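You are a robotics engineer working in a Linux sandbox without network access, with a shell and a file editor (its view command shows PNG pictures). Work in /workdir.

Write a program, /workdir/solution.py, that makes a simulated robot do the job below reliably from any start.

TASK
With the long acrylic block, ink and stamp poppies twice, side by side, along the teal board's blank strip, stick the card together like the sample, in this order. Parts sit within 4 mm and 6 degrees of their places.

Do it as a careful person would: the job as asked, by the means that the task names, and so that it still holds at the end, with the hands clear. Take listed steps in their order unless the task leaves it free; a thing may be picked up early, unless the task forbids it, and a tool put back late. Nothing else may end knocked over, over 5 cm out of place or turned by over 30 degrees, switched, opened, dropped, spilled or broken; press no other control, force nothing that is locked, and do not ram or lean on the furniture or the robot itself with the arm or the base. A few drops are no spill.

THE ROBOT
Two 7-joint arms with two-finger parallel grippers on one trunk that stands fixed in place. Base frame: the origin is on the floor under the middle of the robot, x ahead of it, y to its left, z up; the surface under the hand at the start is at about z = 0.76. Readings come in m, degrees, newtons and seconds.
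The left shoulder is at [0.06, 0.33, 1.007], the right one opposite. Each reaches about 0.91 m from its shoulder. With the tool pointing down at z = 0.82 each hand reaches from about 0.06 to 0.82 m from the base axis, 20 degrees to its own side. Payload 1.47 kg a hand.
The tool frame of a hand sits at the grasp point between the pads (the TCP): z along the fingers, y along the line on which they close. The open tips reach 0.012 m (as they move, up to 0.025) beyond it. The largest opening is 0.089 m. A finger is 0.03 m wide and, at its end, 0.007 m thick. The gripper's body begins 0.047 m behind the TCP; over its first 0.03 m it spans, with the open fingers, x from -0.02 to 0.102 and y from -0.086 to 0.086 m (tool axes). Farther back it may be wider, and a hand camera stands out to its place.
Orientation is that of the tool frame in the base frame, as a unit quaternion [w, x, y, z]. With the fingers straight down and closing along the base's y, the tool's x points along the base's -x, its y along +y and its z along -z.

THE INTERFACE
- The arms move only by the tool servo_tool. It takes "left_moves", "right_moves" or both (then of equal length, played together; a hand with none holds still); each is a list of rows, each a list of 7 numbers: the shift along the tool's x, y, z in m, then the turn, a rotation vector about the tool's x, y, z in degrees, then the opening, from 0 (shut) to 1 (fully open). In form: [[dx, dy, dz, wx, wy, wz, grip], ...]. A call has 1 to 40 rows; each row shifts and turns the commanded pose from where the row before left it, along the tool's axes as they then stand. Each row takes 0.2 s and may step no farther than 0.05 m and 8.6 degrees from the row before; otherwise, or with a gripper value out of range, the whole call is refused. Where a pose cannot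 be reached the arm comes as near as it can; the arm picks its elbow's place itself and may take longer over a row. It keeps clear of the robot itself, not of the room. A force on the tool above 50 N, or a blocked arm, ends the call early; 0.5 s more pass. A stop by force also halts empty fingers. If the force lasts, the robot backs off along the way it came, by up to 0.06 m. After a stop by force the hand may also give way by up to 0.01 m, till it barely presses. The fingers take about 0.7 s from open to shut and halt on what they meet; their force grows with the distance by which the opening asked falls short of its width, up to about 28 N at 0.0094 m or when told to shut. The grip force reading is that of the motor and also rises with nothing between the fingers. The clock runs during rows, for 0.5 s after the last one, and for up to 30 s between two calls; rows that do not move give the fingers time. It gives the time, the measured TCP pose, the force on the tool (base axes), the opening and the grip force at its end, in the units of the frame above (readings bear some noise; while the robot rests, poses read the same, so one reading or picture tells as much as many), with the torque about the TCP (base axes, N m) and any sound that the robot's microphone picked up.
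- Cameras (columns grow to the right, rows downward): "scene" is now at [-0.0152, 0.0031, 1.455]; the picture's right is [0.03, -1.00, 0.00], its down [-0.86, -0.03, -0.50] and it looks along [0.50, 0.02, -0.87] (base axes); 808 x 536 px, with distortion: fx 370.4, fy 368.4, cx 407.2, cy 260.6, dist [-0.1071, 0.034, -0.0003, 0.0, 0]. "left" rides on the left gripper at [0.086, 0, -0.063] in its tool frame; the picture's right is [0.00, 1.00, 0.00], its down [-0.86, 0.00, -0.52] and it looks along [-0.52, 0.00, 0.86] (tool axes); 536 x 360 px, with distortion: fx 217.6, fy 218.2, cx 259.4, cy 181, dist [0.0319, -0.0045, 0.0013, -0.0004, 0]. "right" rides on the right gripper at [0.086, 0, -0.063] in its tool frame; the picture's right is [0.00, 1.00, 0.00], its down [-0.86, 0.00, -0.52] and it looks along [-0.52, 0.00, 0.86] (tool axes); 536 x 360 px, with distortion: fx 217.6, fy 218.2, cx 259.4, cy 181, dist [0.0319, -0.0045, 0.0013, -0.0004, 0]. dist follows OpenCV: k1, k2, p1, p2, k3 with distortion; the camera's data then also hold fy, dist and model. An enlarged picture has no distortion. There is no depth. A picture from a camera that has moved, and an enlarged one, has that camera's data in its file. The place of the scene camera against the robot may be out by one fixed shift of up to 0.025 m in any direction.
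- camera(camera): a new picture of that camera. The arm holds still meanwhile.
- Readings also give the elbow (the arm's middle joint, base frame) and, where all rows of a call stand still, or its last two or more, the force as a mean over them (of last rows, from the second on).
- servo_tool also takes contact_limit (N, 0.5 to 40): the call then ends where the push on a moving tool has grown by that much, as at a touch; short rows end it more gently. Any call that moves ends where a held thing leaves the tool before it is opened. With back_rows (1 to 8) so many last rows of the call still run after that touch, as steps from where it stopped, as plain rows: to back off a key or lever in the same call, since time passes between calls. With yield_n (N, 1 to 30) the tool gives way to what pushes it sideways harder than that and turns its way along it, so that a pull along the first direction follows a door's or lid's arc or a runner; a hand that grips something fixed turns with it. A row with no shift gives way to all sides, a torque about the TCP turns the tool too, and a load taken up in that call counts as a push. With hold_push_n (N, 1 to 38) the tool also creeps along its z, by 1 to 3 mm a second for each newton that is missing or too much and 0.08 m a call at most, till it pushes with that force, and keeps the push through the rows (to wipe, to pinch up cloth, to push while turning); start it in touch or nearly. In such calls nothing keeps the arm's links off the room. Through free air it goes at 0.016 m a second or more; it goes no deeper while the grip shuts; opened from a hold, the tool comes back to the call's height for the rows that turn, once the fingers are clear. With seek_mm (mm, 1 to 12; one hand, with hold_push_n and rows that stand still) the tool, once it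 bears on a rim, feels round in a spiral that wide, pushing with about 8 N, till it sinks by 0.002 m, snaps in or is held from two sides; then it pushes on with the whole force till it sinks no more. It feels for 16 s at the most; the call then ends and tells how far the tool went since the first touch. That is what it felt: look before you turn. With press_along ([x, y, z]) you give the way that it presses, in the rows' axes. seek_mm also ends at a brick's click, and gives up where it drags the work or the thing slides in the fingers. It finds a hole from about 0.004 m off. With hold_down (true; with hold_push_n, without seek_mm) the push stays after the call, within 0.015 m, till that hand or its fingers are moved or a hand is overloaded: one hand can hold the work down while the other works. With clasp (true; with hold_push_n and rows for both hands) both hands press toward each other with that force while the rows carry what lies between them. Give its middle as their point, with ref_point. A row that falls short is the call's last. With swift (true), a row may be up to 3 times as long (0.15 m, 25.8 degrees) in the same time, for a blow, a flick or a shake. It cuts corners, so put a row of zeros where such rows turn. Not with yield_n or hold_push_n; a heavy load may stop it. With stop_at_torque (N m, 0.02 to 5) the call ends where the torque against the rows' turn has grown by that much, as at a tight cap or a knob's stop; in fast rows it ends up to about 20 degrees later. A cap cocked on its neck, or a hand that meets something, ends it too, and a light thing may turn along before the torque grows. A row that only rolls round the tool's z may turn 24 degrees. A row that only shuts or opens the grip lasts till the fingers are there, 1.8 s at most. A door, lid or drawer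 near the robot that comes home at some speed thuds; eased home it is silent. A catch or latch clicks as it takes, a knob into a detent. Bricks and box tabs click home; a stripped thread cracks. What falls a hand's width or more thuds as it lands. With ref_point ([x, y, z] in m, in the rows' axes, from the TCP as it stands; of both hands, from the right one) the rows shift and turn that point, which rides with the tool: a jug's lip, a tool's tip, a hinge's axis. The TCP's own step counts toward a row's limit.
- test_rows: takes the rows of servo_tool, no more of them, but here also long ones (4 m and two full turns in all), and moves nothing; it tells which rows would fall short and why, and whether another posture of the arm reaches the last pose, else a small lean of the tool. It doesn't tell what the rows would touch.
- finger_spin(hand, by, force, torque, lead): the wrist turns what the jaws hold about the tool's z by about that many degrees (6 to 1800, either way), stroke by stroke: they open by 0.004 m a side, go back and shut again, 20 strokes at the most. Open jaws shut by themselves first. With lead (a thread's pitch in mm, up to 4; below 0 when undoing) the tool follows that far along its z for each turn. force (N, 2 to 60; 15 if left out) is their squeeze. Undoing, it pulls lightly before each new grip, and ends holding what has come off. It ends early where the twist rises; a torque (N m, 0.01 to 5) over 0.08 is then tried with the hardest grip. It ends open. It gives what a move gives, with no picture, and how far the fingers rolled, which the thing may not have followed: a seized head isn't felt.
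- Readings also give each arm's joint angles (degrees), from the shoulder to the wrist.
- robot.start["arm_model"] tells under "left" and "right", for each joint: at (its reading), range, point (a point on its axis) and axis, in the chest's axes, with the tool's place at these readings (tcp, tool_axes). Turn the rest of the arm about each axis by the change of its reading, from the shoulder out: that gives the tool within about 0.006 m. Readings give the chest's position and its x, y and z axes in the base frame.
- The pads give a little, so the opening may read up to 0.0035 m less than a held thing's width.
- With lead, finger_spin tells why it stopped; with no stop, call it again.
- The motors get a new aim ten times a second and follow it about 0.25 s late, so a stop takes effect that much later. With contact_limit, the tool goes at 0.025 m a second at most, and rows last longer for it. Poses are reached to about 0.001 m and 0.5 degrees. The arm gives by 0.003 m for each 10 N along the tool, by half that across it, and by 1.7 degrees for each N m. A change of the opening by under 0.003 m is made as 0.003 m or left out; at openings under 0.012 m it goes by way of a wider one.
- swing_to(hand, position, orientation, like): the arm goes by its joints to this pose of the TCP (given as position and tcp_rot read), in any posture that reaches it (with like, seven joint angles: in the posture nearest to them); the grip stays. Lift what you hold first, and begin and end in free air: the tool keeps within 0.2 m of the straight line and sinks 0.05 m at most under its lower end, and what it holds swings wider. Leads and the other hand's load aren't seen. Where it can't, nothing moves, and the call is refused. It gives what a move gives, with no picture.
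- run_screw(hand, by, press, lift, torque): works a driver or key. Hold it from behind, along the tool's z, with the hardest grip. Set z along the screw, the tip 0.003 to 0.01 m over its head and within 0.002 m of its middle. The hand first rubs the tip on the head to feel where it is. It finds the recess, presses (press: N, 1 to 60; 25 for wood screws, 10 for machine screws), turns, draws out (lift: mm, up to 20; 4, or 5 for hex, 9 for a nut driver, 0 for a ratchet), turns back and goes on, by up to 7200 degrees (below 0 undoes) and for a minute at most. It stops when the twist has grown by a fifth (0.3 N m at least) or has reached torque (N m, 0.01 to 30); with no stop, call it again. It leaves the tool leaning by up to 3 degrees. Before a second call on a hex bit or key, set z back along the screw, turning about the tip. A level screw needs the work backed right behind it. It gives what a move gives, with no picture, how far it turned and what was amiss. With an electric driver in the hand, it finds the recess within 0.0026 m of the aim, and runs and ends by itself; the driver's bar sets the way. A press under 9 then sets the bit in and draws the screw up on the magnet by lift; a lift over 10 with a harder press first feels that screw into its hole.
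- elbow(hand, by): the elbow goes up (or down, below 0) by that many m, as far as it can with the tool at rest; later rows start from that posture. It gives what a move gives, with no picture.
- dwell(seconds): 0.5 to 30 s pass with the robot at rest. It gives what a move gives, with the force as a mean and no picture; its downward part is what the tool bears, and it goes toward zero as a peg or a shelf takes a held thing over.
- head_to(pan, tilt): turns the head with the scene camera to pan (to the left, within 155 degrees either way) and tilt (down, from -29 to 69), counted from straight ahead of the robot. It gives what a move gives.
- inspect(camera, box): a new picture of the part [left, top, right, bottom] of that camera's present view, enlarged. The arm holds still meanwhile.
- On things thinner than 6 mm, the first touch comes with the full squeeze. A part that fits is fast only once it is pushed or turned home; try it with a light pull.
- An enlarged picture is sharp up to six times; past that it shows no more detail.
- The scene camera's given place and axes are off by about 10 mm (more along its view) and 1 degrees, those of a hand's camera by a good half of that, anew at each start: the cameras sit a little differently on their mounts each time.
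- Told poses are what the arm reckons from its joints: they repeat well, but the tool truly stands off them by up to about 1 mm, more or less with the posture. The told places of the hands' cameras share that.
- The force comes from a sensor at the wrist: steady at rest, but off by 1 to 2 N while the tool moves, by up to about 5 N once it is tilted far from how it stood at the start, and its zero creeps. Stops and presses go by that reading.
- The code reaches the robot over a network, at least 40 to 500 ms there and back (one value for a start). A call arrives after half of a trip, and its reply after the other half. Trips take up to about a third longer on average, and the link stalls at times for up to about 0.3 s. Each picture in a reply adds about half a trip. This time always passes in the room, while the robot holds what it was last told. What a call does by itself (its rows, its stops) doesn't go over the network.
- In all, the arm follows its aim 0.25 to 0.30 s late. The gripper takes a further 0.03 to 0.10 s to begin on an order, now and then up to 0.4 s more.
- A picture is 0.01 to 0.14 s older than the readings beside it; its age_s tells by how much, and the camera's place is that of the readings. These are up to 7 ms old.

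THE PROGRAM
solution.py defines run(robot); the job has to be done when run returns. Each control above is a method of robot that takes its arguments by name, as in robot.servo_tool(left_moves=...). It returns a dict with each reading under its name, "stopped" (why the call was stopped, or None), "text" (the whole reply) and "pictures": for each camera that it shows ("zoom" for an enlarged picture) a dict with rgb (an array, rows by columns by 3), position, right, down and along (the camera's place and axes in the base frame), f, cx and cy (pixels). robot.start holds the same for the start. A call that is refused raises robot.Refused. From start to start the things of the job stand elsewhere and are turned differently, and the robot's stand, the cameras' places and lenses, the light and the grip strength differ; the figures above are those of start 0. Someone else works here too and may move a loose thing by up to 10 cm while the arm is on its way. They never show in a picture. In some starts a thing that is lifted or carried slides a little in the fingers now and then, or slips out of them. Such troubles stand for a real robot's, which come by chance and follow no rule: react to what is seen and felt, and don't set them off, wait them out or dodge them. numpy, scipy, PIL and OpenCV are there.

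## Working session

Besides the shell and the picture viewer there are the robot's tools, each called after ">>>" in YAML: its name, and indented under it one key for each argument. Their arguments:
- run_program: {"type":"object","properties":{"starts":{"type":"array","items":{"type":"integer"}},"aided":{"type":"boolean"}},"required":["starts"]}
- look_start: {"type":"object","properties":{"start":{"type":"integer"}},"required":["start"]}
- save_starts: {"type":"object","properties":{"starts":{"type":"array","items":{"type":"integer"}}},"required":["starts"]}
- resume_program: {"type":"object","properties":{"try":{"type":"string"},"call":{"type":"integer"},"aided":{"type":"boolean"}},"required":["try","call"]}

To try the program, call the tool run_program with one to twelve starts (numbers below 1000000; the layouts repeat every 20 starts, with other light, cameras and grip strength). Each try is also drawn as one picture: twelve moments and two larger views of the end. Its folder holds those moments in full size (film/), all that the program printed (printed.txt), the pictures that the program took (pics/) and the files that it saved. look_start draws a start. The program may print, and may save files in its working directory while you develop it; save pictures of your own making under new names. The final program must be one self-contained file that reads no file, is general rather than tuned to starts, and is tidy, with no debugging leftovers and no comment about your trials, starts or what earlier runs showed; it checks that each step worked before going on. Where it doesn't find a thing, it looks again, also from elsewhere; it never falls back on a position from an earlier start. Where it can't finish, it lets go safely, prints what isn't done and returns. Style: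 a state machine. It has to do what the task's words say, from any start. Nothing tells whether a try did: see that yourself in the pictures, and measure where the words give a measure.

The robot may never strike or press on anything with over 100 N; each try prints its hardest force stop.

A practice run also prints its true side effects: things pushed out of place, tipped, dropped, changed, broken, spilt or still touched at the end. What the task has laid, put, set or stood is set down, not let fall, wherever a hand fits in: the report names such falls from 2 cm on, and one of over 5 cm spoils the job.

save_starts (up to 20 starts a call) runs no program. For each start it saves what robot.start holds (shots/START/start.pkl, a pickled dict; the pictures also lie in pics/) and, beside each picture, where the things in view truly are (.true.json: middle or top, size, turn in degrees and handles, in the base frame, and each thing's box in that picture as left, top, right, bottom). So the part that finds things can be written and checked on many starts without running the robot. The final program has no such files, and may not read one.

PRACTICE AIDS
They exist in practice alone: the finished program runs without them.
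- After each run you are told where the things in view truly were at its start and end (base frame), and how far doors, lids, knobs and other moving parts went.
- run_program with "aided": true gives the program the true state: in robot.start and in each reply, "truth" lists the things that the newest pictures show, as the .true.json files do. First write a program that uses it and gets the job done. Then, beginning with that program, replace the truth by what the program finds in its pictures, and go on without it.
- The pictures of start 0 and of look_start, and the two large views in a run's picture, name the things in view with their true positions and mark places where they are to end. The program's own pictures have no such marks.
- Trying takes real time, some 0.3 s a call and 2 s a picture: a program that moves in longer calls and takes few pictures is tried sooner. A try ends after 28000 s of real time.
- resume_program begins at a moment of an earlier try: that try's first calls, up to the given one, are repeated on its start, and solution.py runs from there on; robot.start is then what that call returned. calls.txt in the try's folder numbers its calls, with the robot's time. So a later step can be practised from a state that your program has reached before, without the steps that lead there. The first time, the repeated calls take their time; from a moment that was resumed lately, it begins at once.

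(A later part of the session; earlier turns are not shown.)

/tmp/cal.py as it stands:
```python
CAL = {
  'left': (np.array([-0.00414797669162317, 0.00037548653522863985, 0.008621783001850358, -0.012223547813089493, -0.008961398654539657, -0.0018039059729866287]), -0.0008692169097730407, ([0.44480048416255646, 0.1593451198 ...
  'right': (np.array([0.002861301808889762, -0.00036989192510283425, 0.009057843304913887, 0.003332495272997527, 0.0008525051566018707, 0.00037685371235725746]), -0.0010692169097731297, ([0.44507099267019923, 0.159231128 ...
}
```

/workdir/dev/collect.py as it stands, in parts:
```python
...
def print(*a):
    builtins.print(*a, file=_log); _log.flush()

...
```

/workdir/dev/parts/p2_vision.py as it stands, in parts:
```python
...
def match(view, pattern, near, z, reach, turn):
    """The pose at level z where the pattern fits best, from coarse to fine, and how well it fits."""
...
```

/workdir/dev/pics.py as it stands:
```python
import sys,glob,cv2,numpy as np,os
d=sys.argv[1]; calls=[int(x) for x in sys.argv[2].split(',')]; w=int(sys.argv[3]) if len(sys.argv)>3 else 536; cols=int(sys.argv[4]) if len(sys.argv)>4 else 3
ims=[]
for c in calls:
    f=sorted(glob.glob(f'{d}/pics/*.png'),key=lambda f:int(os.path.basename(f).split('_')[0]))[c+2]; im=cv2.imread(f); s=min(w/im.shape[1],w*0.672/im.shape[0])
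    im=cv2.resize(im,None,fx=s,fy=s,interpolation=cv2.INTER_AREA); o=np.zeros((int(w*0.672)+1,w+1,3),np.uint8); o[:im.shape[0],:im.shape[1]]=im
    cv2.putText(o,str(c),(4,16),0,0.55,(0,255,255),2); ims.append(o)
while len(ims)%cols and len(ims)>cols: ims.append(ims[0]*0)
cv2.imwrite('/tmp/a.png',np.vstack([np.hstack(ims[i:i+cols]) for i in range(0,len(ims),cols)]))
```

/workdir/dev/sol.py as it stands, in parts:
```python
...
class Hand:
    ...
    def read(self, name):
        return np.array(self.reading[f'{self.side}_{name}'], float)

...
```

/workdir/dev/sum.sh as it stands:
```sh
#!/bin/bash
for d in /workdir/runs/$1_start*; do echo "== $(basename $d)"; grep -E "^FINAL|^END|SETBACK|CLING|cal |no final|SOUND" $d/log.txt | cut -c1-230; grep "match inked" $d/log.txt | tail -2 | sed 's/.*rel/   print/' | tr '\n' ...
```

```bash
cd /workdir; dev/sum.sh 040 | grep -v "cal " | cut -c1-220
```

```text
== 040_start0
   SETBACK ink stopped in row 3 (right hand): the held thing left the tool; the commanded pose is now the measured one
   SETBACK recover stopped in row 1 (right hand): the held thing left the tool; the commanded pose is now the measured one
   CLING
   CLING
   CLING
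FINAL card [0.291, 0.06, 0.772] -90.0 | blastr 2,-1,0,z2 | redbor -0,-1,0,z2 | redbor 3,0,1,z2 | greban 0,0,-1,z2 | redpop -1,1,0,z2 | orapop 0,-1,-5,z2 | blacen 0,-1,0,z5 | blacen 1,0,1,z5
END 703 130 913.4
   print (0.6,-0.3,-1.0) q 0.81    print (-0.6,-0.3,-1.0) q 0.81 
== 040_start1
   CLING
FINAL card [0.293, 0.01, 0.772] -90.0 | blastr -0,-1,0,z2 | redbor -3,-1,0,z2 | redbor 1,0,0,z2 | greban -1,0,0,z2 | redpop -2,0,-1,z2 | orapop -3,-0,0,z2 | blacen -1,0,0,z5 | blacen -3,-0,0,z5
END 603 111 656.2
   print (-0.6,0.0,-0.6) q 0.81    print (-0.0,-0.6,0.0) q 0.82 
== 040_start12
   CLING
   CLING
   CLING
FINAL card [0.294, 0.06, 0.772] -90.0 | blastr 1,-1,1,z2 | redbor -1,-1,0,z2 | redbor 3,0,0,z2 | greban 1,0,0,z2 | redpop -1,-1,0,z2 | orapop 0,-1,-5,z2 | blacen 1,0,1,z5 | blacen 1,0,0,z5
END 621 116 946.1
   print (0.1,2.1,-1.6) q 0.81    print (-0.5,1.2,-1.6) q 0.81 
== 040_start3
   CLING
FINAL card [0.444, 0.16, 0.772] -90.0 | blastr 1,0,1,z2 | redbor -3,0,0,z2 | redbor 2,0,0,z2 | greban -1,-1,0,z2 | redpop -2,-1,0,z2 | orapop -2,-1,-1,z2 | blacen -1,-1,-1,z5 | blacen -2,-3,1,z5
END 638 112 843.1
   print (-0.3,0.0,-0.6) q 0.80    print (0.3,1.5,-0.4) q 0.76 
== 040_start4
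   SETBACK put_back stopped in row 15 (right hand): the held thing left the tool; the commanded pose is now the measured one
   SETBACK put_back the acrylic block slipped out
   SETBACK ink nothing bore the push
   CLING
   SETBACK find the lower border is not seen clearly
   SETBACK find the right arm fell short
   SETBACK recover the right arm fell short
   SETBACK recover the right arm fell short
   SETBACK recover the right arm fell short
   SETBACK recover the right arm fell short
   SETBACK recover the right arm fell short
   SETBACK recover the right arm fell short
   SETBACK recover the right arm fell short
FINAL card [0.295, 0.11, 0.773] -90.0 | blastr -0,0,1,z2 | redbor 138,77,57,z-3 | redbor 64,-172,0,z8 | greban 148,128,0,z8 | redpop 88,219,0,z8 | orapop 88,178,0,z8 | blacen 24,219,0,z9 | blacen 24,147,0,z9
END 533 115 774.4
   print (0.0,0.6,-0.6) q 0.80    print (0.0,0.3,0.0) q 0.81 
== 040_start5
   CLING
   CLING
FINAL card [0.446, 0.11, 0.772] -90.0 | blastr 1,1,0,z2 | redbor -2,0,-1,z2 | redbor 1,0,0,z2 | greban 0,-0,-1,z2 | redpop -1,1,1,z2 | orapop -2,0,0,z2 | blacen -2,2,-11,z5 | blacen -1,0,0,z5
END 649 115 738.5
   print (-0.8,1.0,-1.2) q 0.81    print (-0.3,0.3,-1.0) q 0.80 
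== 040_start6
   CLING
   CLING
FINAL card [0.296, 0.01, 0.772] -90.0 | blastr 1,0,-1,z2 | redbor -2,1,0,z2 | redbor 3,-1,0,z2 | greban 0,0,0,z2 | redpop -3,1,-1,z2 | orapop -2,1,-1,z2 | blacen -1,-1,0,z5 | blacen -3,1,-1,z5
END 602 112 719.8
   print (-0.0,1.2,-0.6) q 0.81    print (-1.5,1.8,-0.6) q 0.81 
== 040_start7
   CLING
   CLING
   CLING
FINAL card [0.342, 0.06, 0.772] -90.0 | blastr 0,0,0,z2 | redbor -2,0,0,z2 | redbor 1,-1,0,z2 | greban -0,0,0,z2 | redpop -2,-1,0,z2 | orapop -2,1,0,z2 | blacen -0,-1,0,z5 | blacen -0,1,0,z5
END 634 117 746.7
   print (-0.3,-0.3,-1.2) q 0.81    print (-0.6,0.3,-1.0) q 0.81 
```

```bash
cd /workdir; grep -n -A70 "^PICK lower border" runs/040_start4/log.txt | cut -c1-150 | head -100
```

```text
394:PICK lower border call 402 t 570.7 cpu 59
395-   settle off [0.3, -0.2, 0.5] yaw 0.4 n 407 j7 133.3
396-   touch False at [364.5, -60.7, 798.3] tip 772.3 low 798.7 F [0.1, 0.1, 0.3]
397-      true red dotted border: (366, -62, 780, -90, 0)
398-   open 6.0 gap 9.9 gf 17.2 at [365.1, -61.0, 798.7] F [-1.5, -0.5, 0.3]
399-   pic 81 call 410
400-      true red dotted border: (366, -63, 781, -90, 0)
401-   see lower border (365.7,-61.5,0.6) q 0.97 near (365.3,-61.1,0.4) base 778.8 card (68.9,-172.1,0.2)
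402-   held (-0.5,-0.6,269.9) hang 19.9 gap 9.9 gf 17.2
403-      true red dotted border: (365, -63, 795, -90, 0)
404-LAY lower border call 411 t 581.4 cpu 59
405-   aim (-22.5,-0.0,0.0)
406-      true red dotted border: (314, 109, 795, -90, 0)
407-      true red dotted border: (272, 110, 795, -90, 0)
408-   aim (-22.5,-0.0,0.0)
409-      true red dotted border: (273, 109, 786, -90, 0)
410-      true red dotted border: (407, -62, 780, -90, 0)
411-   pic 82 call 415
412-   cardfit (295.0,110.5,0.5) rel (-0.6,0.3,0.1)
413-   aim (-22.5,-0.0,0.0)
414-      true red dotted border: (272, 109, 786, -90, 0)
415-   aim (-22.5,-0.0,0.0)
416-      true red dotted border: (272, 109, 787, -89, 0)
417-   settle off [-0.3, -0.2, -0.1] yaw 0.3 n 418 j7 164.1
418-      true red dotted border: (272, 110, 784, -89, 0)
419-   touch False at [271.9, 110.8, 801.9] tip 776.0 low 801.4 F [-0.2, 0.1, -0.2]
420-      true red dotted border: (272, 109, 774, -89, 0)
421-   open 13.0 gap 12.9 gf 0.1 at [271.8, 110.6, 801.7] F [-1.0, 0.1, 0.0]
422-FIND lower border call 421 t 594.1 cpu 59
423-   pic 83 call 425
424-   see lower border (273.1,110.0,1.1) q 0.98 near (272.5,110.3,0.7) base 772.6 card (-21.9,-0.3,0.6)
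425-   cardfit (295.8,110.5,0.4) rel (0.8,-0.0,-0.1)
426-   LAID lower border pressed False err (-2.2,-0.3,0.7) gap 1.7
427-PRESS lower border call 425 t 603.7 cpu 60
428-   open 0.0 gap 0.0 gf 20.0 at [271.7, 110.9, 830.3] F [-0.5, -0.2, 0.0]
429-   settle off [-0.1, 0.3, 0.2] yaw 0.4 n 430 j7 -9.4
430-      true red dotted border: (272, 110, 774, -89, 0)
431-   touch True at [273.1, 145.5, 800.2] tip 774.9 low 797.3 F [-0.2, -0.6, 0.9]
432-   press 5 [-1.1,-0.5,-0.6][-0.9,-2.8,9.2] [-1.1,-0.5,-0.1][0.4,0.3,1.2]
433-   pic 84 call 438
434-   pic 85 call 440
435-   lift 774.8 q 0.94
436-   lift 777.8 q 0.73
437-   lift 779.3 q 0.64
438-   lift 780.8 q 0.58
439-   settle off [-0.2, 0.1, 0.5] yaw -0.1 n 444 j7 -16.0
440-   touch True at [273.5, 75.8, 800.3] tip 775.0 low 797.3 F [0.1, -0.3, 1.1]
441-   press 5 [0.3,-0.2,-0.5][-1.6,-1.6,9.5] [0.3,-0.5,0.0][-0.1,0.1,1.1]
442-   pic 86 call 452
443-      true blank strip: (308, 110, 774, -89, 1)
444-      true red dotted border: (274, 109, 778, -89, 35)
445-      true red dotted border: (407, -62, 780, -90, 0)
446-      true cream card base: (295, 110, 773, -90, 1)
447-   pic 87 call 454
448-      true red dotted border: (274, 109, 778, -89, 37)
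449-   lift 775.0 q 0.90
450-   lift 778.0 q 0.84
451-   lift 779.5 q 0.71
452-   lift 781.0 q 0.61
453-FIND lower border call 454 t 639.1 cpu 61
454-      true red dotted border: (276, 109, 909, -83, 83)
455-      true red dotted border: (286, 143, 798, -83, 73)
456-   pic 88 call 457
457-      true red dotted border: (286, 143, 799, -83, 77)
458-   see lower border None q 0.55 near (273.1,110.0,1.1) base 772.6
459-      true red dotted border: (287, 143, 909, -82, 75)
460-      true red dotted border: (286, 173, 907, -83, 75)
461-      true red dotted border: (407, -62, 780, -90, 0)
462-   pic 89 call 460
463-      true red dotted border: (287, 173, 907, -83, 75)
464-   see lower border (308.8,91.1,7.7) q 0.92 near (273.1,110.0,1.1) base 760.0 card (12.9,-19.5,7.3)
```

```bash
cd /workdir; python3 dev/pics.py runs/040_start4 84,85,86,87,88,89 536 3; for i in 2 3 4 5 6 7; do echo "== $i"; head -c 500 dev/exp$i.py; echo; done | cut -c1-200 | head -70; cat dev/mkexp.sh
```

```text
== 2

def tr(r, w):
    return [(*(round(v*1000) for v in t['centre']), t.get('yaw'), t.get('tilt')) for t in r.get('truth', []) if w in t['name']]
def run(robot):
    job = Job(robot); h = job.left
    h.fix, h.level, card = CAL['left']; h.card = Pose(*card)
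    h.yaw = 100; h.follow()
    out = open('exp.txt', 'w')
    def log(*a): print(*a, file=out, flush=True)
    t = Thing('p', h, Pattern(red, POPPY_OUTLINE, 3*MM), POPPY_OUTLINE, 72, Pose((0.3116, 0.2096), -26.1), BOARD_Z)
    grip = t.grips()[
== 3

def tr(r, w):
    return [(*(round(v*1000) for v in t['centre']), t.get('yaw'), t.get('tilt')) for t in r.get('truth', []) if w in t['name']]
def run(robot):
    job = Job(robot); h = job.left
    h.fix, h.level, card = CAL['left']; h.card = Pose(*card)
    h.yaw = 100; h.follow()
    out = open('exp.txt', 'w')
    def log(*a): print(*a, file=out, flush=True)
    t = Thing('p', h, Pattern(orange, POPPY_OUTLINE, 3*MM), POPPY_OUTLINE, 72, h.card * spot(48, 126), STAND_Z)
    grip = t.grips()[0]
 
== 4

def tr(r, w):
    return [(*(round(v*1000) for v in t['centre']), t.get('yaw'), t.get('tilt')) for t in r.get('truth', []) if w in t['name']]
def run(robot):
    job = Job(robot); h = job.left
    h.fix, h.level, card = CAL['left']; h.card = Pose(*card)
    h.yaw = 100; h.follow()
    out = open('exp.txt', 'w')
    def log(*a): print(*a, file=out, flush=True)
    t = Thing('p', h, Pattern(red, POPPY_OUTLINE, 3*MM), POPPY_OUTLINE, 72, h.card * spot(48, 198), STAND_Z)
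    grip = t.grips()[0]
    
== 5

def tr(r, w):
    return [(*(round(v*1000) for v in t['centre']), t.get('yaw'), t.get('tilt')) for t in r.get('truth', []) if w in t['name']]
def goto(h, pos, axes):
    for _ in range(2):
        p0, r0 = h.aim, h.axes
        rv = (r0.inv() * axes).as_rotvec()
        n = int(max(1, np.ceil(np.linalg.norm(pos - p0) / 0.03), np.ceil(np.degrees(np.linalg.norm(rv)) / 6)))
        h.send([h.row_to(p0 + (pos - p0) * k / n, r0 * Rotation.from_rotvec(rv * k / n)) for k in range(1, n + 1)])
        l
== 6

def tr(r, w):
    return [(*(round(v*1000) for v in t['centre']), t.get('yaw'), t.get('tilt')) for t in r.get('truth', []) if w in t['name']]
def run(robot):
    job = Job(robot); h = job.left
    h.fix, h.level, card = CAL['left']; h.card = Pose(*card)
    h.yaw = 100; h.follow()
    out = open('exp.txt', 'w')
    def log(*a): print(*a, file=out, flush=True)
    for name, t, grip, w, b in (('orange paper', Thing('p', h, Pattern(orange, POPPY_OUTLINE, 3*MM), POPPY_OUTLINE, 72, h.card * spot(48,
== 7

def tr(r, w):
    return [(*(round(v*1000) for v in t['centre']), round(t.get('yaw')), t.get('tilt')) for t in r.get('truth', []) if w in t['name']]
def run(robot):
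    job = Job(robot); h = job.left
    h.fix, h.level, card = CAL['left']; h.card = Pose(*card)
    h.yaw = 80; h.follow()
    out = open('exp.txt', 'w')
    def log(*a): print(*a, file=out, flush=True)
#!/bin/bash
# mkexp.sh runs/NNN_startK exp.py
cd /workdir
cat dev/parts/p[1-5]_*.py > dev/sol.py
python3 - "$1" > /tmp/cal.py <<'PY'
import pickle,sys,numpy as np
c=pickle.load(open(sys.argv[1]+'/cal.pkl','rb'))
print('CAL = {')
for k,(f,l,card) in c.items(): print(f'  {k!r}: (np.array({f.tolist()}), {float(l)}, ({card[0].tolist()}, {card[1]})),')
print('}')
PY
cat dev/sol.py /tmp/cal.py "$2" > solution.py
```

View /tmp/a.png

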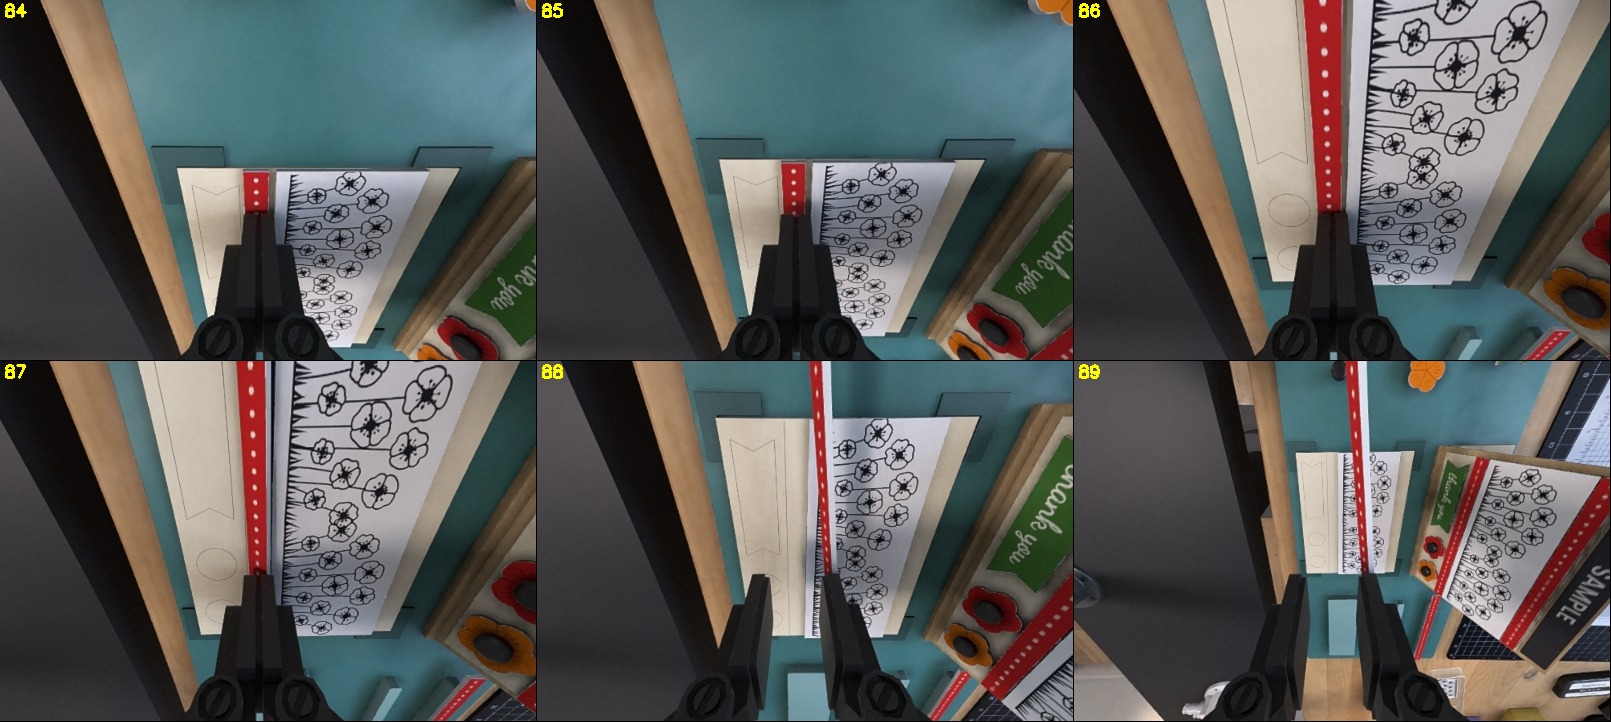

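```bash
cd /workdir; cat > /tmp/cl.py <<'EOF'
import sys,re,glob,collections
C=collections.defaultdict(lambda:[0,0]); 
for d in sys.argv[1:]:
    L=open(d+'/log.txt').read().split('\n'); st=None
    for k,l in enumerate(L):
        m=re.match(r'([A-Z_]+) (.*) call',l)
        if m: st,name=m[1],m[2]; n=0
        if st=='PRESS' and l.startswith('   settle'): n+=1; att=0
        if st=='PRESS' and l.startswith('   press'):
            att+=1; e=k+1
            while not re.match(r'[A-Z]|   touch|   settle',L[e]): e+=1
            cl=any('CLING' in x for x in L[k:e]); q=[x.split()[-1] for x in L[k:e] if x.startswith('   lift')]
            C[name,n,att>1][0]+=cl; C[name,n,att>1][1]+=1
            if cl: print(d[5:],name,n,att,l[9:70],q,[x.strip()[5:] for x in L[k:e] if 'true' in x and any(w in x for w in('cream',name.split()[-1]))][:2])
for k,v in C.items(): print(k,v)
EOF
python3 /tmp/cl.py runs/038_start* runs/040_start* | cut -c1-260
```

```text
038_start12 upper border 2 1 4 [0.1,-0.2,-0.3][-0.7,-1.6,8.4] [0.2,-0.1,-0.1][0.5,-0.1,0.4 ['0.49', '0.84', '0.93', '0.91'] ['red dotted border: (273, 59, 776, -90, 3)', 'red dotted border: (345, 59, 780, -90, 3)']
038_start2 orange poppy's centre 1 1 5 [0.1,-0.4,-0.2][0.0,2.6,8.3] [0.1,-0.5,0.0][0.3,-0.2,1.1] ['0.86', '0.89', '0.95', '0.94'] ['black poppy centre: (256, -92, 784, -89, 3)', 'cream card base: (295, -40, 775, -90, 3)']
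038_start2 red poppy's centre 1 1 6 [0.1,-0.1,-0.3][-0.8,2.1,10.3] [0.1,-0.1,0.0][0.2,-0.3,0.9] ['0.78', '0.89', '0.95', '0.94'] ['black poppy centre: (256, -62, 783, -91, 3)', 'black poppy centre: (256, -92, 784, -89, 3)']
038_start3 red poppy's centre 1 1 4 [0.1,-0.2,-0.2][-1.8,3.1,9.4] [0.1,-0.1,0.0][0.1,-0.1,0.5] ['0.69', '0.91', '0.91', '0.83'] ['black poppy centre: (407, 138, 783, -97, 4)', 'black poppy centre: (405, 106, 785, -91, 2)']
040_start0 strip 1 1 5 [0.1,0.2,-0.2][-0.6,-2.7,8.9] [0.1,0.1,0.0][-0.1,0.0,1.4] ['0.34', '0.51', '0.69', '0.80'] ['blank strip: (310, 59, 780, -90, 5)', 'cream card base: (296, 60, 777, -90, 5)']
040_start0 red poppy 1 1 6 [0.3,-0.3,-0.2][-2.6,1.6,9.5] [0.3,-0.4,0.0][-0.1,-0.2,0.4] ['0.81', '0.94', '0.95', '0.94'] ['red paper poppy: (252, 41, 780, -91, 4)', 'orange paper poppy: (252, 8, 780, -95, 4)']
040_start0 red poppy's centre 1 1 4 [0.1,-0.2,-0.3][-0.2,2.3,9.1] [0.1,-0.2,0.0][0.0,0.0,0.5] ['0.81', '0.91', '0.94', '0.91'] ['black poppy centre: (251, 38, 784, -90, 4)', 'black poppy centre: (251, 8, 784, -89, 4)']
040_start1 red poppy 1 1 5 [0.1,-0.2,-0.3][-0.3,1.6,8.9] [0.1,-0.2,-0.1][0.2,0.3,0.7] ['0.85', '0.94', '0.95', '0.95'] ['red paper poppy: (252, -10, 780, -92, 4)', 'orange paper poppy: (251, -41, 780, -91, 4)']
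040_start12 lower border 2 1 3 [0.2,0.1,-0.4][-1.9,-3.6,8.5] [0.2,0.0,-0.1][-0.1,-0.6,0.9] ['0.72', '0.94', '0.93', '0.89'] ['red dotted border: (273, 59, 780, -90, 5)', 'cream card base: (295, 60, 776, -90, 5)']
040_start12 upper border 2 1 6 [0.0,0.0,-0.2][-1.5,-1.9,9.2] [0.0,0.1,0.0][-0.4,-0.6,1.0] ['0.44', '0.80', '0.93', '0.92'] ['red dotted border: (273, 59, 776, -90, 4)', 'red dotted border: (345, 60, 780, -90, 4)']
040_start12 orange poppy's centre 1 1 6 [0.0,0.4,-0.2][0.4,0.6,8.9] [-0.1,0.7,0.0][0.1,-0.3,1.4] ['0.88', '0.92', '0.94', '0.90'] ['black poppy centre: (255, 9, 784, -90, 4)', 'cream card base: (295, 61, 775, -90, 4)']
040_start3 orange poppy 1 1 5 [0.2,-0.2,-0.2][-1.4,2.3,8.8] [0.2,-0.2,0.0][-0.1,-0.2,0.6] ['0.87', '0.91', '0.94', '0.94'] ['orange paper poppy: (402, 108, 780, -91, 4)', 'cream card base: (444, 160, 775, -90, 4)']
040_start4 strip 2 1 4 [0.2,0.0,-0.3][-2.3,-2.5,8.5] [0.1,-0.3,0.0][-0.4,-0.6,0.9] ['0.35', '0.62', '0.84', '0.95'] ['blank strip: (308, 110, 781, -90, 2)', 'cream card base: (295, 110, 778, -90, 2)']
040_start5 orange poppy 1 1 6 [-0.4,0.1,-0.2][-2.2,1.1,9.6] [-0.4,0.2,0.1][-0.2,-0.1,0.5] ['0.85', '0.94', '0.93', '0.91'] ['orange paper poppy: (404, 58, 780, -90, 4)', 'cream card base: (445, 110, 775, -90, 4)']
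040_start5 orange poppy's centre 1 1 5 [-0.6,-0.2,-0.2][-0.4,0.8,8.5] [-0.7,-0.2,0.1][0.1,-0.3,0.9 ['0.83', '0.86', '0.93', '0.94'] ['black poppy centre: (405, 58, 784, -90, 3)', 'cream card base: (445, 110, 775, -90, 3)']
040_start6 orange poppy 1 1 4 [0.0,-0.1,-0.2][-1.7,2.9,9.3] [-1.0,-0.2,0.1][0.6,-0.6,0.3] ['0.86', '0.90', '0.94', '0.93'] ['orange paper poppy: (253, -42, 780, -93, 3)', 'cream card base: (295, 9, 775, -90, 3)']
040_start6 red poppy 1 1 5 [0.1,-0.3,-0.2][-0.5,1.4,8.6] [0.1,-0.1,0.0][-0.2,0.4,0.6] ['0.82', '0.89', '0.93', '0.92'] ['red paper poppy: (253, -11, 780, -91, 4)', 'orange paper poppy: (253, -40, 780, -93, 4)']
040_start7 strip 1 1 5 [0.0,0.2,-0.2][-0.8,-2.5,8.5] [0.0,0.2,0.0][0.0,0.2,1.1] ['0.40', '0.60', '0.75', '0.81'] ['blank strip: (359, 60, 780, -90, 6)', 'cream card base: (346, 60, 777, -90, 6)']
040_start7 upper border 1 1 6 [0.0,0.1,-0.3][-0.9,-1.8,9.5] [0.1,0.2,-0.1][0.1,0.3,0.9] ['0.45', '0.81', '0.92', '0.89'] ['red dotted border: (321, 60, 776, -91, 4)', 'red dotted border: (393, 58, 780, -91, 4)']
040_start7 red poppy 1 1 5 [0.0,0.2,-0.2][-0.7,2.6,9.1] [0.1,0.3,-0.1][-0.1,-0.1,0.6] ['0.81', '0.90', '0.93', '0.92'] ['red paper poppy: (301, 40, 780, -91, 4)', 'orange paper poppy: (301, 10, 780, -91, 4)']
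('strip', 1, False) [2, 12]
('strip', 2, False) [1, 12]
('lower border', 1, False) [0, 12]
('lower border', 2, False) [1, 12]
('upper border', 1, False) [1, 11]
('upper border', 2, False) [2, 11]
('orange poppy', 1, False) [3, 11]
('red poppy', 1, False) [4, 11]
('banner', 1, False) [0, 11]
('upper border', 2, True) [0, 2]
("orange poppy's centre", 1, False) [3, 10]
("red poppy's centre", 1, False) [3, 10]
("orange poppy's centre", 1, True) [0, 3]
("red poppy's centre", 1, True) [0, 3]
('strip', 1, True) [0, 2]
('red poppy', 1, True) [0, 4]
('lower border', 2, True) [0, 1]
('orange poppy', 1, True) [0, 3]
('strip', 2, True) [0, 1]
('upper border', 1, True) [0, 1]
```

```bash
cd /workdir; awk '/^FIND orange poppy call/{f=1} /^FIND red poppy call/{f=0} f' runs/040_start12/log.txt | grep -vE "lift|pic|aim|blank|dotted|banner|centre|red paper|easel|teal" | cut -c1-140; grep -h LAID runs/040_start*/log.txt | grep False | sed 's/   LAID //; s/pressed False//' | sort | awk '{printf "%s; ", $0} END{print ""}' | sed 's/err //g' | fold -w 220
```

```text
FIND orange poppy call 388 t 596.0 cpu 37
   see orange poppy (343.4,186.2,-1.0) q 0.92 near (344.1,185.6,-0.0) base 778.8 card (47.3,126.6,-1.0)
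PICK orange poppy call 393 t 610.5 cpu 37
   settle off [0.2, 0.3, 0.6] yaw -0.4 n 398 j7 -79.0
   touch False at [342.7, 187.0, 798.7] tip 773.4 low 798.7 F [-0.1, -0.2, 0.0]
   open 20.0 gap 23.9 gf 16.9 at [342.9, 186.9, 799.0] F [-0.8, 0.8, 3.1]
   see orange poppy (343.0,186.6,1.4) q 0.87 near (343.4,186.2,-1.0) base 778.8 card (46.9,127.0,1.4)
   held (-0.2,-0.2,-69.3) hang 20.2 gap 23.9 gf 16.9
      true orange paper poppy: (343, 186, 795, -90, 0)
LAY orange poppy call 402 t 623.8 cpu 38
      true orange paper poppy: (314, 9, 794, -91, 0)
      true orange paper poppy: (255, 7, 794, -91, 0)
      true orange paper poppy: (255, 7, 786, -91, 0)
   cardfit (295.4,59.5,-0.6) rel (-0.7,-0.1,-0.6)
      true orange paper poppy: (254, 7, 786, -92, 0)
      true orange paper poppy: (253, 8, 787, -92, 0)
      true orange paper poppy: (253, 8, 786, -92, 0)
   settle off [0.8, -0.3, -0.4] yaw 0.1 n 411 j7 -52.1
      true orange paper poppy: (254, 7, 782, -92, 0)
   touch False at [254.4, 7.6, 801.4] tip 775.5 low 801.4 F [0.3, -0.1, 0.2]
      true orange paper poppy: (254, 7, 774, -95, 0)
   open 27.0 gap 26.7 gf 0.0 at [254.4, 7.6, 801.4] F [0.3, 0.4, 0.4]
FIND orange poppy call 414 t 641.6 cpu 38
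   see orange poppy (254.4,7.0,-4.9) q 0.92 near (254.5,7.3,-0.4) base 772.6 card (-40.4,-52.9,-4.3)
   cardfit (295.5,59.8,0.3) rel (0.1,0.3,0.8)
   LAID orange poppy pressed False err (-1.3,-0.6,-5.1) gap 1.9
PRESS orange poppy call 417 t 648.3 cpu 38
   open 0.0 gap 0.0 gf 23.2 at [253.6, 7.5, 830.3] F [0.3, 0.0, 0.4]
   settle off [0.8, 0.2, 0.1] yaw -0.1 n 422 j7 -31.8
   touch True at [254.0, 6.9, 800.4] tip 775.1 low 797.3 F [-0.1, 0.3, 0.8]
   press 5 [0.2,0.3,-0.3][-2.4,1.3,9.8] [0.2,0.4,0.0][-0.1,0.0,1.0]
FIND orange poppy call 432 t 669.7 cpu 38
   see orange poppy (254.8,6.9,-5.3) q 0.92 near (254.4,7.0,-4.9) base 772.6 card (-41.0,-52.6,-5.5)
   cardfit (295.8,59.7,0.2) rel (0.3,-0.1,-0.1)
   LAID orange poppy pressed True err (-1.2,-0.6,-5.4) gap 1.8
NEXT orange poppy call 435 t 676.9 cpu 39
banner  (-0.3,0.0,-0.5) gap 1.7; banner  (-0.4,-0.5,0.5) gap 2.3; banner  (0.1,-0.4,-0.5) gap 1.7; banner  (0.1,0.0,-0.7) gap 3.6; banner  (0.2,0.7,-0.6) gap 2.4; banner  (0.4,0.4,-0.4) gap 2.3; banner  (0.4,0.6,-0.9) ga
p 2.7; lower border  (-0.5,-0.3,0.3) gap 1.4; lower border  (-0.9,0.1,-0.4) gap 1.3; lower border  (-1.5,-1.1,0.2) gap 1.1; lower border  (-2.2,-0.3,0.7) gap 1.7; lower border  (-2.2,-0.6,-0.9) gap 1.7; lower border  (-2
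.4,0.4,0.1) gap 2.2; lower border  (-2.5,0.4,-0.2) gap 2.2; lower border  (-2.6,-0.4,0.0) gap 2.4; orange poppy  (-0.9,-0.1,-5.7) gap 2.4; orange poppy  (-1.3,-0.6,-5.1) gap 1.9; orange poppy  (-1.8,0.2,0.8) gap 2.6; ora
nge poppy  (-1.9,0.3,-3.5) gap 1.5; orange poppy  (-2.4,-0.6,-1.5) gap 2.0; orange poppy  (-2.4,0.7,-0.8) gap 1.6; orange poppy  (-2.5,1.5,-0.6) gap 1.3; orange poppy's centre  (-0.7,1.3,-0.6) gap 6.1; orange poppy's cen
tre  (-1.6,-2.2,-0.1) gap 7.8; orange poppy's centre  (-2.4,0.1,-0.3) gap 8.6; orange poppy's centre  (-2.8,0.1,0.1) gap 8.7; orange poppy's centre  (0.1,-1.2,0.1) gap 7.3; orange poppy's centre  (0.3,0.3,-0.2) gap 7.8; 
orange poppy's centre  (0.4,0.0,0.4) gap 6.8; red poppy  (-0.4,0.3,0.8) gap 1.3; red poppy  (-0.9,1.4,-1.0) gap 2.3; red poppy  (-1.1,-0.3,0.2) gap 1.6; red poppy  (-1.2,-0.1,-1.0) gap 0.8; red poppy  (-1.9,-0.5,-0.5) ga
p 1.2; red poppy  (-2.0,0.4,-1.8) gap 1.2; red poppy  (-2.1,-0.4,-1.2) gap 1.7; red poppy's centre  (-0.0,-0.8,0.5) gap 8.0; red poppy's centre  (-0.3,-0.5,-0.2) gap 6.2; red poppy's centre  (-0.6,-0.4,-0.0) gap 6.4; red
 poppy's centre  (-0.7,-0.8,-0.1) gap 6.9; red poppy's centre  (-0.9,-1.3,0.0) gap 7.1; red poppy's centre  (-1.0,0.8,0.3) gap 8.6; red poppy's centre  (0.5,-0.1,-0.2) gap 6.7; strip  (-0.2,-0.3,-0.8) gap 1000.0; strip  
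(-0.3,-0.3,0.3) gap 1000.0; strip  (-0.4,-0.9,0.6) gap 1000.0; strip  (-0.6,-1.0,0.2) gap 1000.0; strip  (0.2,0.5,-0.0) gap 1000.0; strip  (0.4,0.5,0.1) gap 1000.0; strip  (0.5,-0.2,0.9) gap 1000.0; strip  (0.8,-0.9,0.0)
 gap 1000.0; upper border  (0.2,0.2,-0.1) gap 0.2; upper border  (0.5,-0.2,0.5) gap 1.1; upper border  (1.3,-0.1,0.4) gap 0.4; upper border  (2.2,-0.7,0.2) gap 2.4; upper border  (2.5,0.9,0.2) gap 2.7; upper border  (2.6
,0.2,-0.4) gap 1.1; upper border  (2.7,-0.6,0.1) gap 2.4; 
```

```bash
cd /workdir; cat > /tmp/rel.py <<'EOF'
import sys,re,numpy as np
key={'strip':'blank strip','border':'dotted border','banner':'green banner','centre':'poppy centre'}
for d in sys.argv[1:]:
    L=open(d+'/log.txt').read().split('\n'); st=None; out=[]
    for k,l in enumerate(L):
        m=re.match(r'([A-Z_]+) (.*) call',l)
        if m: st,name=m[1],m[2]; w=key.get(name.split()[-1] if name else '', name.replace(' ',' paper ')); seq=[]
        m=re.match(r'\s+held (\S+) hang (\S+)',l)
        if m: hang=float(m[2]); held=m[1]
        if st=='LAY':
            m=re.match(r'\s+true (.*): \((.*)\)',l)
            if m and w in m[1]:
                v=np.array([int(x) for x in m[2].split(',')])
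                if not seq or np.abs(v[:2]-seq[-1][:2]).max()<25 or v[2]>790: seq.append(v)
            m=re.match(r'\s+touch (\w+) at \[(.*?)\]',l)
            if m: z=float(m[2].split(',')[2]); before=seq[-1]; t=m[1]
            if l.startswith('   open'):
                dv=seq[-1]-before; out.append(f"{name.split()[0][:3]}{name.split()[-1][:3]} {t[0]} slid {z-hang+(2.5 if 'centre' in name else 1.2)-before[2]:.0f} d{dv[0]},{dv[1]},{dv[2]},{dv[3]}°")
    print(d[5:],' | '.join(out))
EOF
python3 /tmp/rel.py runs/038_start* runs/040_start*; grep -h "^   held" runs/040_start*/log.txt | awk '$6<58' | awk '{print $2, $6}' | sort -k2 -n | tr '\n' ';' | fold -w 220
```

```text
038_start0 strstr T slid -0 d0,0,-6,-1° | lowbor F slid -0 d0,0,-9,0° | uppbor F slid -0 d0,0,-9,0° | orapop F slid 0 d0,0,-8,-3° | redpop F slid -0 d0,0,-7,-2° | banban F slid -0 d-1,0,-9,3° | oracen T slid -0 d1,0,-3,-3°
038_start12 strstr T slid -0 d0,0,-6,-1° | lowbor F slid 0 d1,0,-8,0° | uppbor F slid -1 d0,0,-9,0° | orapop F slid -0 d0,-1,-8,1° | redpop F slid -1 d-1,0,-8,0° | banban F slid -0 d0,0,-8,0° | oracen T slid -0 d-2,0,-4,-3° | redcen F slid -0 d0,0,-5,-1° | redcen F slid 1 d0,0,-1,0°
038_start2 strstr T slid -1 d0,0,-7,1° | lowbor F slid -1 d1,-1,-9,0° | uppbor F slid -0 d-1,0,-8,0° | orapop F slid 0 d0,1,-8,-2° | redpop F slid -1 d-1,0,-7,-1° | banban F slid -1 d0,0,-9,0° | oracen T slid -1 d0,0,-3,-1° | oracen F slid 0 d-1,0,0,0° | redcen T slid -0 d0,0,-5,-1° | redcen F slid 0 d0,0,-1,0°
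038_start3 strstr T slid 0 d0,0,-6,1° | lowbor F slid 0 d0,0,-9,0° | uppbor F slid -0 d0,1,-9,0° | orapop F slid -0 d0,-1,-8,0° | redpop F slid -1 d0,0,-8,0° | banban F slid -0 d0,0,-8,0° | oracen T slid -0 d-1,0,-4,-1° | redcen T slid -0 d1,-1,-4,-3° | redcen F slid -3 d-1,1,-4,-1° | redcen T slid 1 d1,0,1,0° | redcen F slid -1 d0,0,-2,-1° | redcen F slid 1 d0,0,-1,0°
040_start0 strstr T slid 0 d0,0,-5,0° | lowbor F slid -1 d0,-1,-10,0° | uppbor F slid 0 d0,0,-9,0° | orapop F slid -0 d1,1,-9,-4° | redpop F slid 2 d-1,2,-6,-2° | banban F slid -0 d0,0,-8,0° | oracen F slid -0 d1,0,-5,1° | redcen F slid -1 d-1,0,-5,2°
040_start1 strstr T slid -0 d0,0,-6,0° | lowbor F slid -1 d0,0,-9,0° | uppbor F slid -0 d0,0,-9,0° | orapop F slid 0 d0,0,-9,-1° | redpop F slid -0 d0,0,-9,-2° | banban F slid -1 d-1,1,-9,0° | oracen T slid 0 d-1,0,-4,1° | redcen F slid 0 d0,0,-4,0°
040_start12 strstr T slid -0 d0,0,-6,1° | lowbor F slid -0 d0,0,-9,0° | uppbor F slid -0 d0,0,-9,0° | orapop F slid 0 d0,0,-8,-3° | redpop F slid -0 d0,0,-9,0° | banban F slid -0 d0,0,-9,0° | oracen F slid -0 d0,0,-4,0° | redcen F slid -0 d1,1,-4,1°
040_start3 strstr T slid -0 d0,0,-7,0° | lowbor F slid -0 d-1,-1,-9,0° | uppbor F slid -0 d1,0,-9,0° | orapop F slid 2 d0,1,-6,0° | redpop F slid 2 d0,0,-7,0° | banban F slid 3 d0,0,-6,0° | oracen F slid -1 d0,-1,-4,-2° | redcen F slid -0 d0,0,-4,-1°
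040_start4 strstr T slid -0 d0,0,-6,0° | lowbor F slid -1 d0,-1,-10,0°
040_start5 strstr T slid -0 d0,0,-6,0° | lowbor F slid -1 d0,0,-9,0° | uppbor F slid -0 d0,0,-9,0° | orapop F slid 0 d0,0,-9,-1° | redpop F slid 2 d0,0,-7,0° | banban F slid -1 d0,0,-9,0° | oracen F slid -0 d0,-1,-4,-3° | redcen F slid -1 d-1,0,-6,2°
040_start6 strstr T slid 0 d1,0,-6,-1° | lowbor F slid -0 d-1,0,-8,0° | uppbor F slid 0 d1,0,-8,0° | orapop F slid 0 d0,0,-9,-3° | redpop F slid 3 d0,0,-6,-1° | banban F slid 0 d0,0,-9,0° | oracen F slid -0 d-1,-1,-5,0° | redcen F slid -1 d1,-1,-5,1°
040_start7 strstr T slid -0 d0,0,-6,0° | lowbor T slid -1 d0,0,-10,0° | uppbor F slid -0 d1,1,-9,0° | orapop F slid 3 d0,1,-5,2° | redpop F slid 0 d0,0,-9,0° | banban F slid -1 d0,1,-10,0° | oracen F slid -1 d0,0,-5,0° | redcen F slid 0 d0,-1,-4,0°
(-0.5,-0.6,269.9) 9.9;(-0.6,-0.3,270.0) 9.9;(-0.6,0.4,269.6) 9.9;(0.1,-0.3,269.8) 9.9;(0.5,-0.2,269.9) 9.9;(0.7,-0.2,270.0) 9.9;(0.8,0.5,269.7) 9.9;(0.0,0.3,270.1) 10.0;(0.0,0.6,270.1) 10.0;(0.1,0.4,270.1) 10.0;(0.1,0.7,
270.3) 10.0;(0.2,1.0,270.0) 10.0;(1.3,1.2,269.8) 10.0;(-0.4,-0.5,269.7) 10.1;(0.6,-0.5,269.9) 10.1;(-0.5,0.4,-89.9) 11.8;(0.4,0.7,-89.8) 11.8;(-0.1,-0.6,-90.0) 12.0;(-0.1,0.3,-89.9) 12.0;(-0.2,-0.8,-90.0) 12.0;(-0.6,1.0,
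-90.1) 12.0;(0.0,0.2,-90.0) 12.0;(0.1,-1.8,-90.2) 12.0;(0.4,-0.0,-89.7) 12.0;(1.2,1.5,-90.0) 12.0;(-0.1,-0.4,-89.8) 12.2;(-0.4,-0.1,-89.8) 12.2;(-0.4,-0.2,-89.7) 12.2;(0.2,-1.0,-90.0) 12.2;(-0.1,0.2,-269.2) 19.8;(-0.3,-0
.9,-270.2) 19.8;(-0.3,-0.4,-270.4) 19.9;(-0.1,-1.0,-269.7) 20.0;(0.3,-0.4,-269.6) 20.0;(0.3,-0.8,-270.0) 20.0;(0.5,0.6,-269.4) 20.0;(0.5,0.4,-107.5) 23.6;(-0.2,-0.3,-107.5) 23.7;(-0.2,1.2,-107.2) 23.7;(-0.8,-1.3,-109.1) 
23.7;(-0.9,0.1,-72.5) 23.7;(0.1,-1.3,-72.4) 23.7;(-0.2,-0.2,-69.3) 23.9;(-0.4,-1.3,-70.9) 23.9;(-1.0,-1.0,-107.8) 23.9;(-0.4,0.8,-107.6) 24.0;(0.3,-0.5,-71.4) 24.0;(-0.3,0.7,-71.3) 24.1;(-0.4,1.2,-107.3) 24.1;(0.8,0.9,-7
0.7) 24.1;(0.2,0.8,89.9) 57.0;(0.6,0.9,90.0) 57.1;(-0.2,0.2,89.8) 57.2;(-0.4,-1.4,90.1) 57.2;(-1.0,1.0,89.9) 57.2;(-0.5,-0.9,89.8) 57.3;(-0.6,-0.1,89.8) 57.3;(0.6,-1.0,90.0) 57.3;
```

```bash
cd /workdir; cat > /tmp/err.py <<'EOF'
import sys,re,numpy as np
place={'strip':(13.5,0),'lower border':(-20.5,0),'upper border':(47.5,0),'banner':(-40,32),'red poppy':(-40,-21),'orange poppy':(-40,-52)}
A={}
for d in sys.argv[1:]:
    L=open(d+'/log.txt').read().split('\n'); st=None; out=[]; out2=[]
    f=lambda s:np.array([float(x) for x in s.split(',')])
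    for k,l in enumerate(L):
        m=re.match(r'([A-Z_]+) (.*) call',l)
        if m: st,name=m[1],m[2]
        m=re.match(r'\s+held \((\S+)\) hang (\S+)',l)
        if m: held=f(m[1])
        m=re.match(r'\s+aim \((\S+)\)',l)
        if m: aim=f(m[1])
        m=re.match(r'\s+LAID (.*) pressed False err \((\S+)\)',l)
        if m:
            e=f(m[2])-aim+(*place[name.split("'")[0]],0); n=name.split()[0][:3]+name.split()[-1][:3]
            out.append(f'{n} {held[0]:.1f},{held[1]:.1f}'); out2.append(f'{n} {e[0]:.1f},{e[1]:.1f},{e[2]:.1f}'); A.setdefault(name.split()[-1],[]).append(e)
    print(d[5:],'held',' | '.join(out)); print('        err ',' | '.join(out2))
for k,v in A.items(): print(k,len(v),np.round(np.mean(v,0),2),np.round(np.std(v,0),2))
EOF
python3 /tmp/err.py runs/040_start*
```

```text
040_start0 held strstr -0.4,-1.4 | lowbor 0.1,0.7 | uppbor 0.0,0.6 | orapop 0.8,0.9 | redpop -0.4,1.2 | banban 0.3,-0.8 | oracen -0.6,1.0 | redcen 1.2,1.5
        err  strstr 0.8,-0.9,0.0 | lowbor 0.2,-0.3,0.3 | uppbor -0.7,-0.1,0.4 | orapop -0.4,-0.1,-5.7 | redpop -0.4,1.4,-1.0 | banban 0.4,0.6,-0.9 | oracen 0.7,0.5,-0.2 | redcen 0.7,-1.6,0.5
040_start1 held strstr -0.5,-0.9 | lowbor -0.6,0.4 | uppbor 0.8,0.5 | orapop -0.9,0.1 | redpop -0.4,0.8 | banban -0.3,-0.9 | oracen -0.4,-0.2 | redcen -0.4,-0.1
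        err  strstr -0.6,-1.0,0.2 | lowbor -0.6,-0.4,0.0 | uppbor -0.5,-0.2,0.5 | orapop -0.4,0.7,-0.8 | redpop 0.0,0.4,-1.8 | banban -0.1,0.0,-0.5 | oracen -1.6,-0.3,0.1 | redcen 0.3,-0.5,0.0
040_start12 held strstr -0.6,-0.1 | lowbor 0.7,-0.2 | uppbor 0.5,-0.2 | orapop -0.2,-0.2 | redpop -0.2,-0.3 | banban 0.5,0.6 | oracen 0.4,-0.0 | redcen -0.1,0.3
        err  strstr -0.4,-0.9,0.6 | lowbor 0.5,-1.1,0.2 | uppbor 0.5,0.9,0.2 | orapop -0.1,-0.6,-5.1 | redpop 0.4,-0.3,0.2 | banban 0.4,0.4,-0.4 | oracen 1.0,0.3,0.4 | redcen 1.1,0.0,-0.2
040_start3 held strstr -0.2,0.2 | lowbor 0.1,0.4 | uppbor 0.0,0.3 | orapop 0.3,-0.5 | redpop 0.5,0.4 | banban 0.3,-0.4 | oracen -0.1,-0.6 | redcen 0.0,0.2
        err  strstr 0.5,-0.2,0.9 | lowbor -0.4,0.4,0.1 | uppbor 0.6,0.2,-0.4 | orapop -0.4,-0.6,-1.5 | redpop 0.8,-0.1,-1.0 | banban -0.4,-0.5,0.5 | oracen -0.3,-1.9,-0.1 | redcen -0.1,-0.8,-0.1
040_start4 held strstr 0.6,0.9 | lowbor -0.5,-0.6
        err  strstr -0.3,-0.3,0.3 | lowbor -0.2,-0.3,0.7
040_start5 held strstr 0.2,0.8 | lowbor 0.1,-0.3 | uppbor -0.6,-0.3 | orapop 0.1,-1.3 | redpop -0.8,-1.3 | banban -0.1,0.2 | oracen -0.1,-0.4 | redcen 0.2,-1.0
        err  strstr 0.4,0.5,0.1 | lowbor 0.1,0.1,-0.4 | uppbor -1.5,0.2,-0.1 | orapop -0.5,0.2,0.8 | redpop 0.6,0.3,0.8 | banban 0.1,0.0,-0.7 | oracen 0.8,-1.3,0.1 | redcen -0.8,0.5,0.3
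040_start6 held strstr -1.0,1.0 | lowbor -0.4,-0.5 | uppbor 0.6,-0.5 | orapop -0.4,-1.3 | redpop -1.0,-1.0 | banban -0.3,-0.4 | oracen 0.1,-1.8 | redcen -0.2,-0.8
        err  strstr -0.2,-0.3,-0.8 | lowbor -0.5,0.4,-0.2 | uppbor 0.7,-0.6,0.1 | orapop 0.1,0.3,-3.5 | redpop -0.1,-0.4,-1.2 | banban 0.1,-0.4,-0.5 | oracen -1.0,-1.1,-0.3 | redcen 0.4,-1.4,0.0
040_start7 held strstr 0.6,-1.0 | lowbor 0.2,1.0 | uppbor 1.3,1.2 | orapop -0.3,0.7 | redpop -0.2,1.2 | banban -0.1,-1.0 | oracen -0.5,0.4 | redcen 0.4,0.7
        err  strstr 0.2,0.5,0.0 | lowbor -0.4,-0.6,-0.9 | uppbor 0.7,-0.7,0.2 | orapop -0.5,1.5,-0.6 | redpop 0.1,-0.5,-0.5 | banban 0.2,0.7,-0.6 | oracen 0.4,0.6,-0.6 | redcen 0.6,-0.3,-0.2
strip 8 [ 0.05 -0.32  0.16] [0.46 0.56 0.47]
border 15 [-0.1  -0.14  0.05] [0.62 0.5  0.39]
poppy 14 [-0.06  0.16 -1.49] [0.4  0.65 1.91]
banner 7 [ 0.1   0.11 -0.44] [0.26 0.44 0.41]
centre 14 [ 0.16 -0.52 -0.02] [0.78 0.81 0.28]
```

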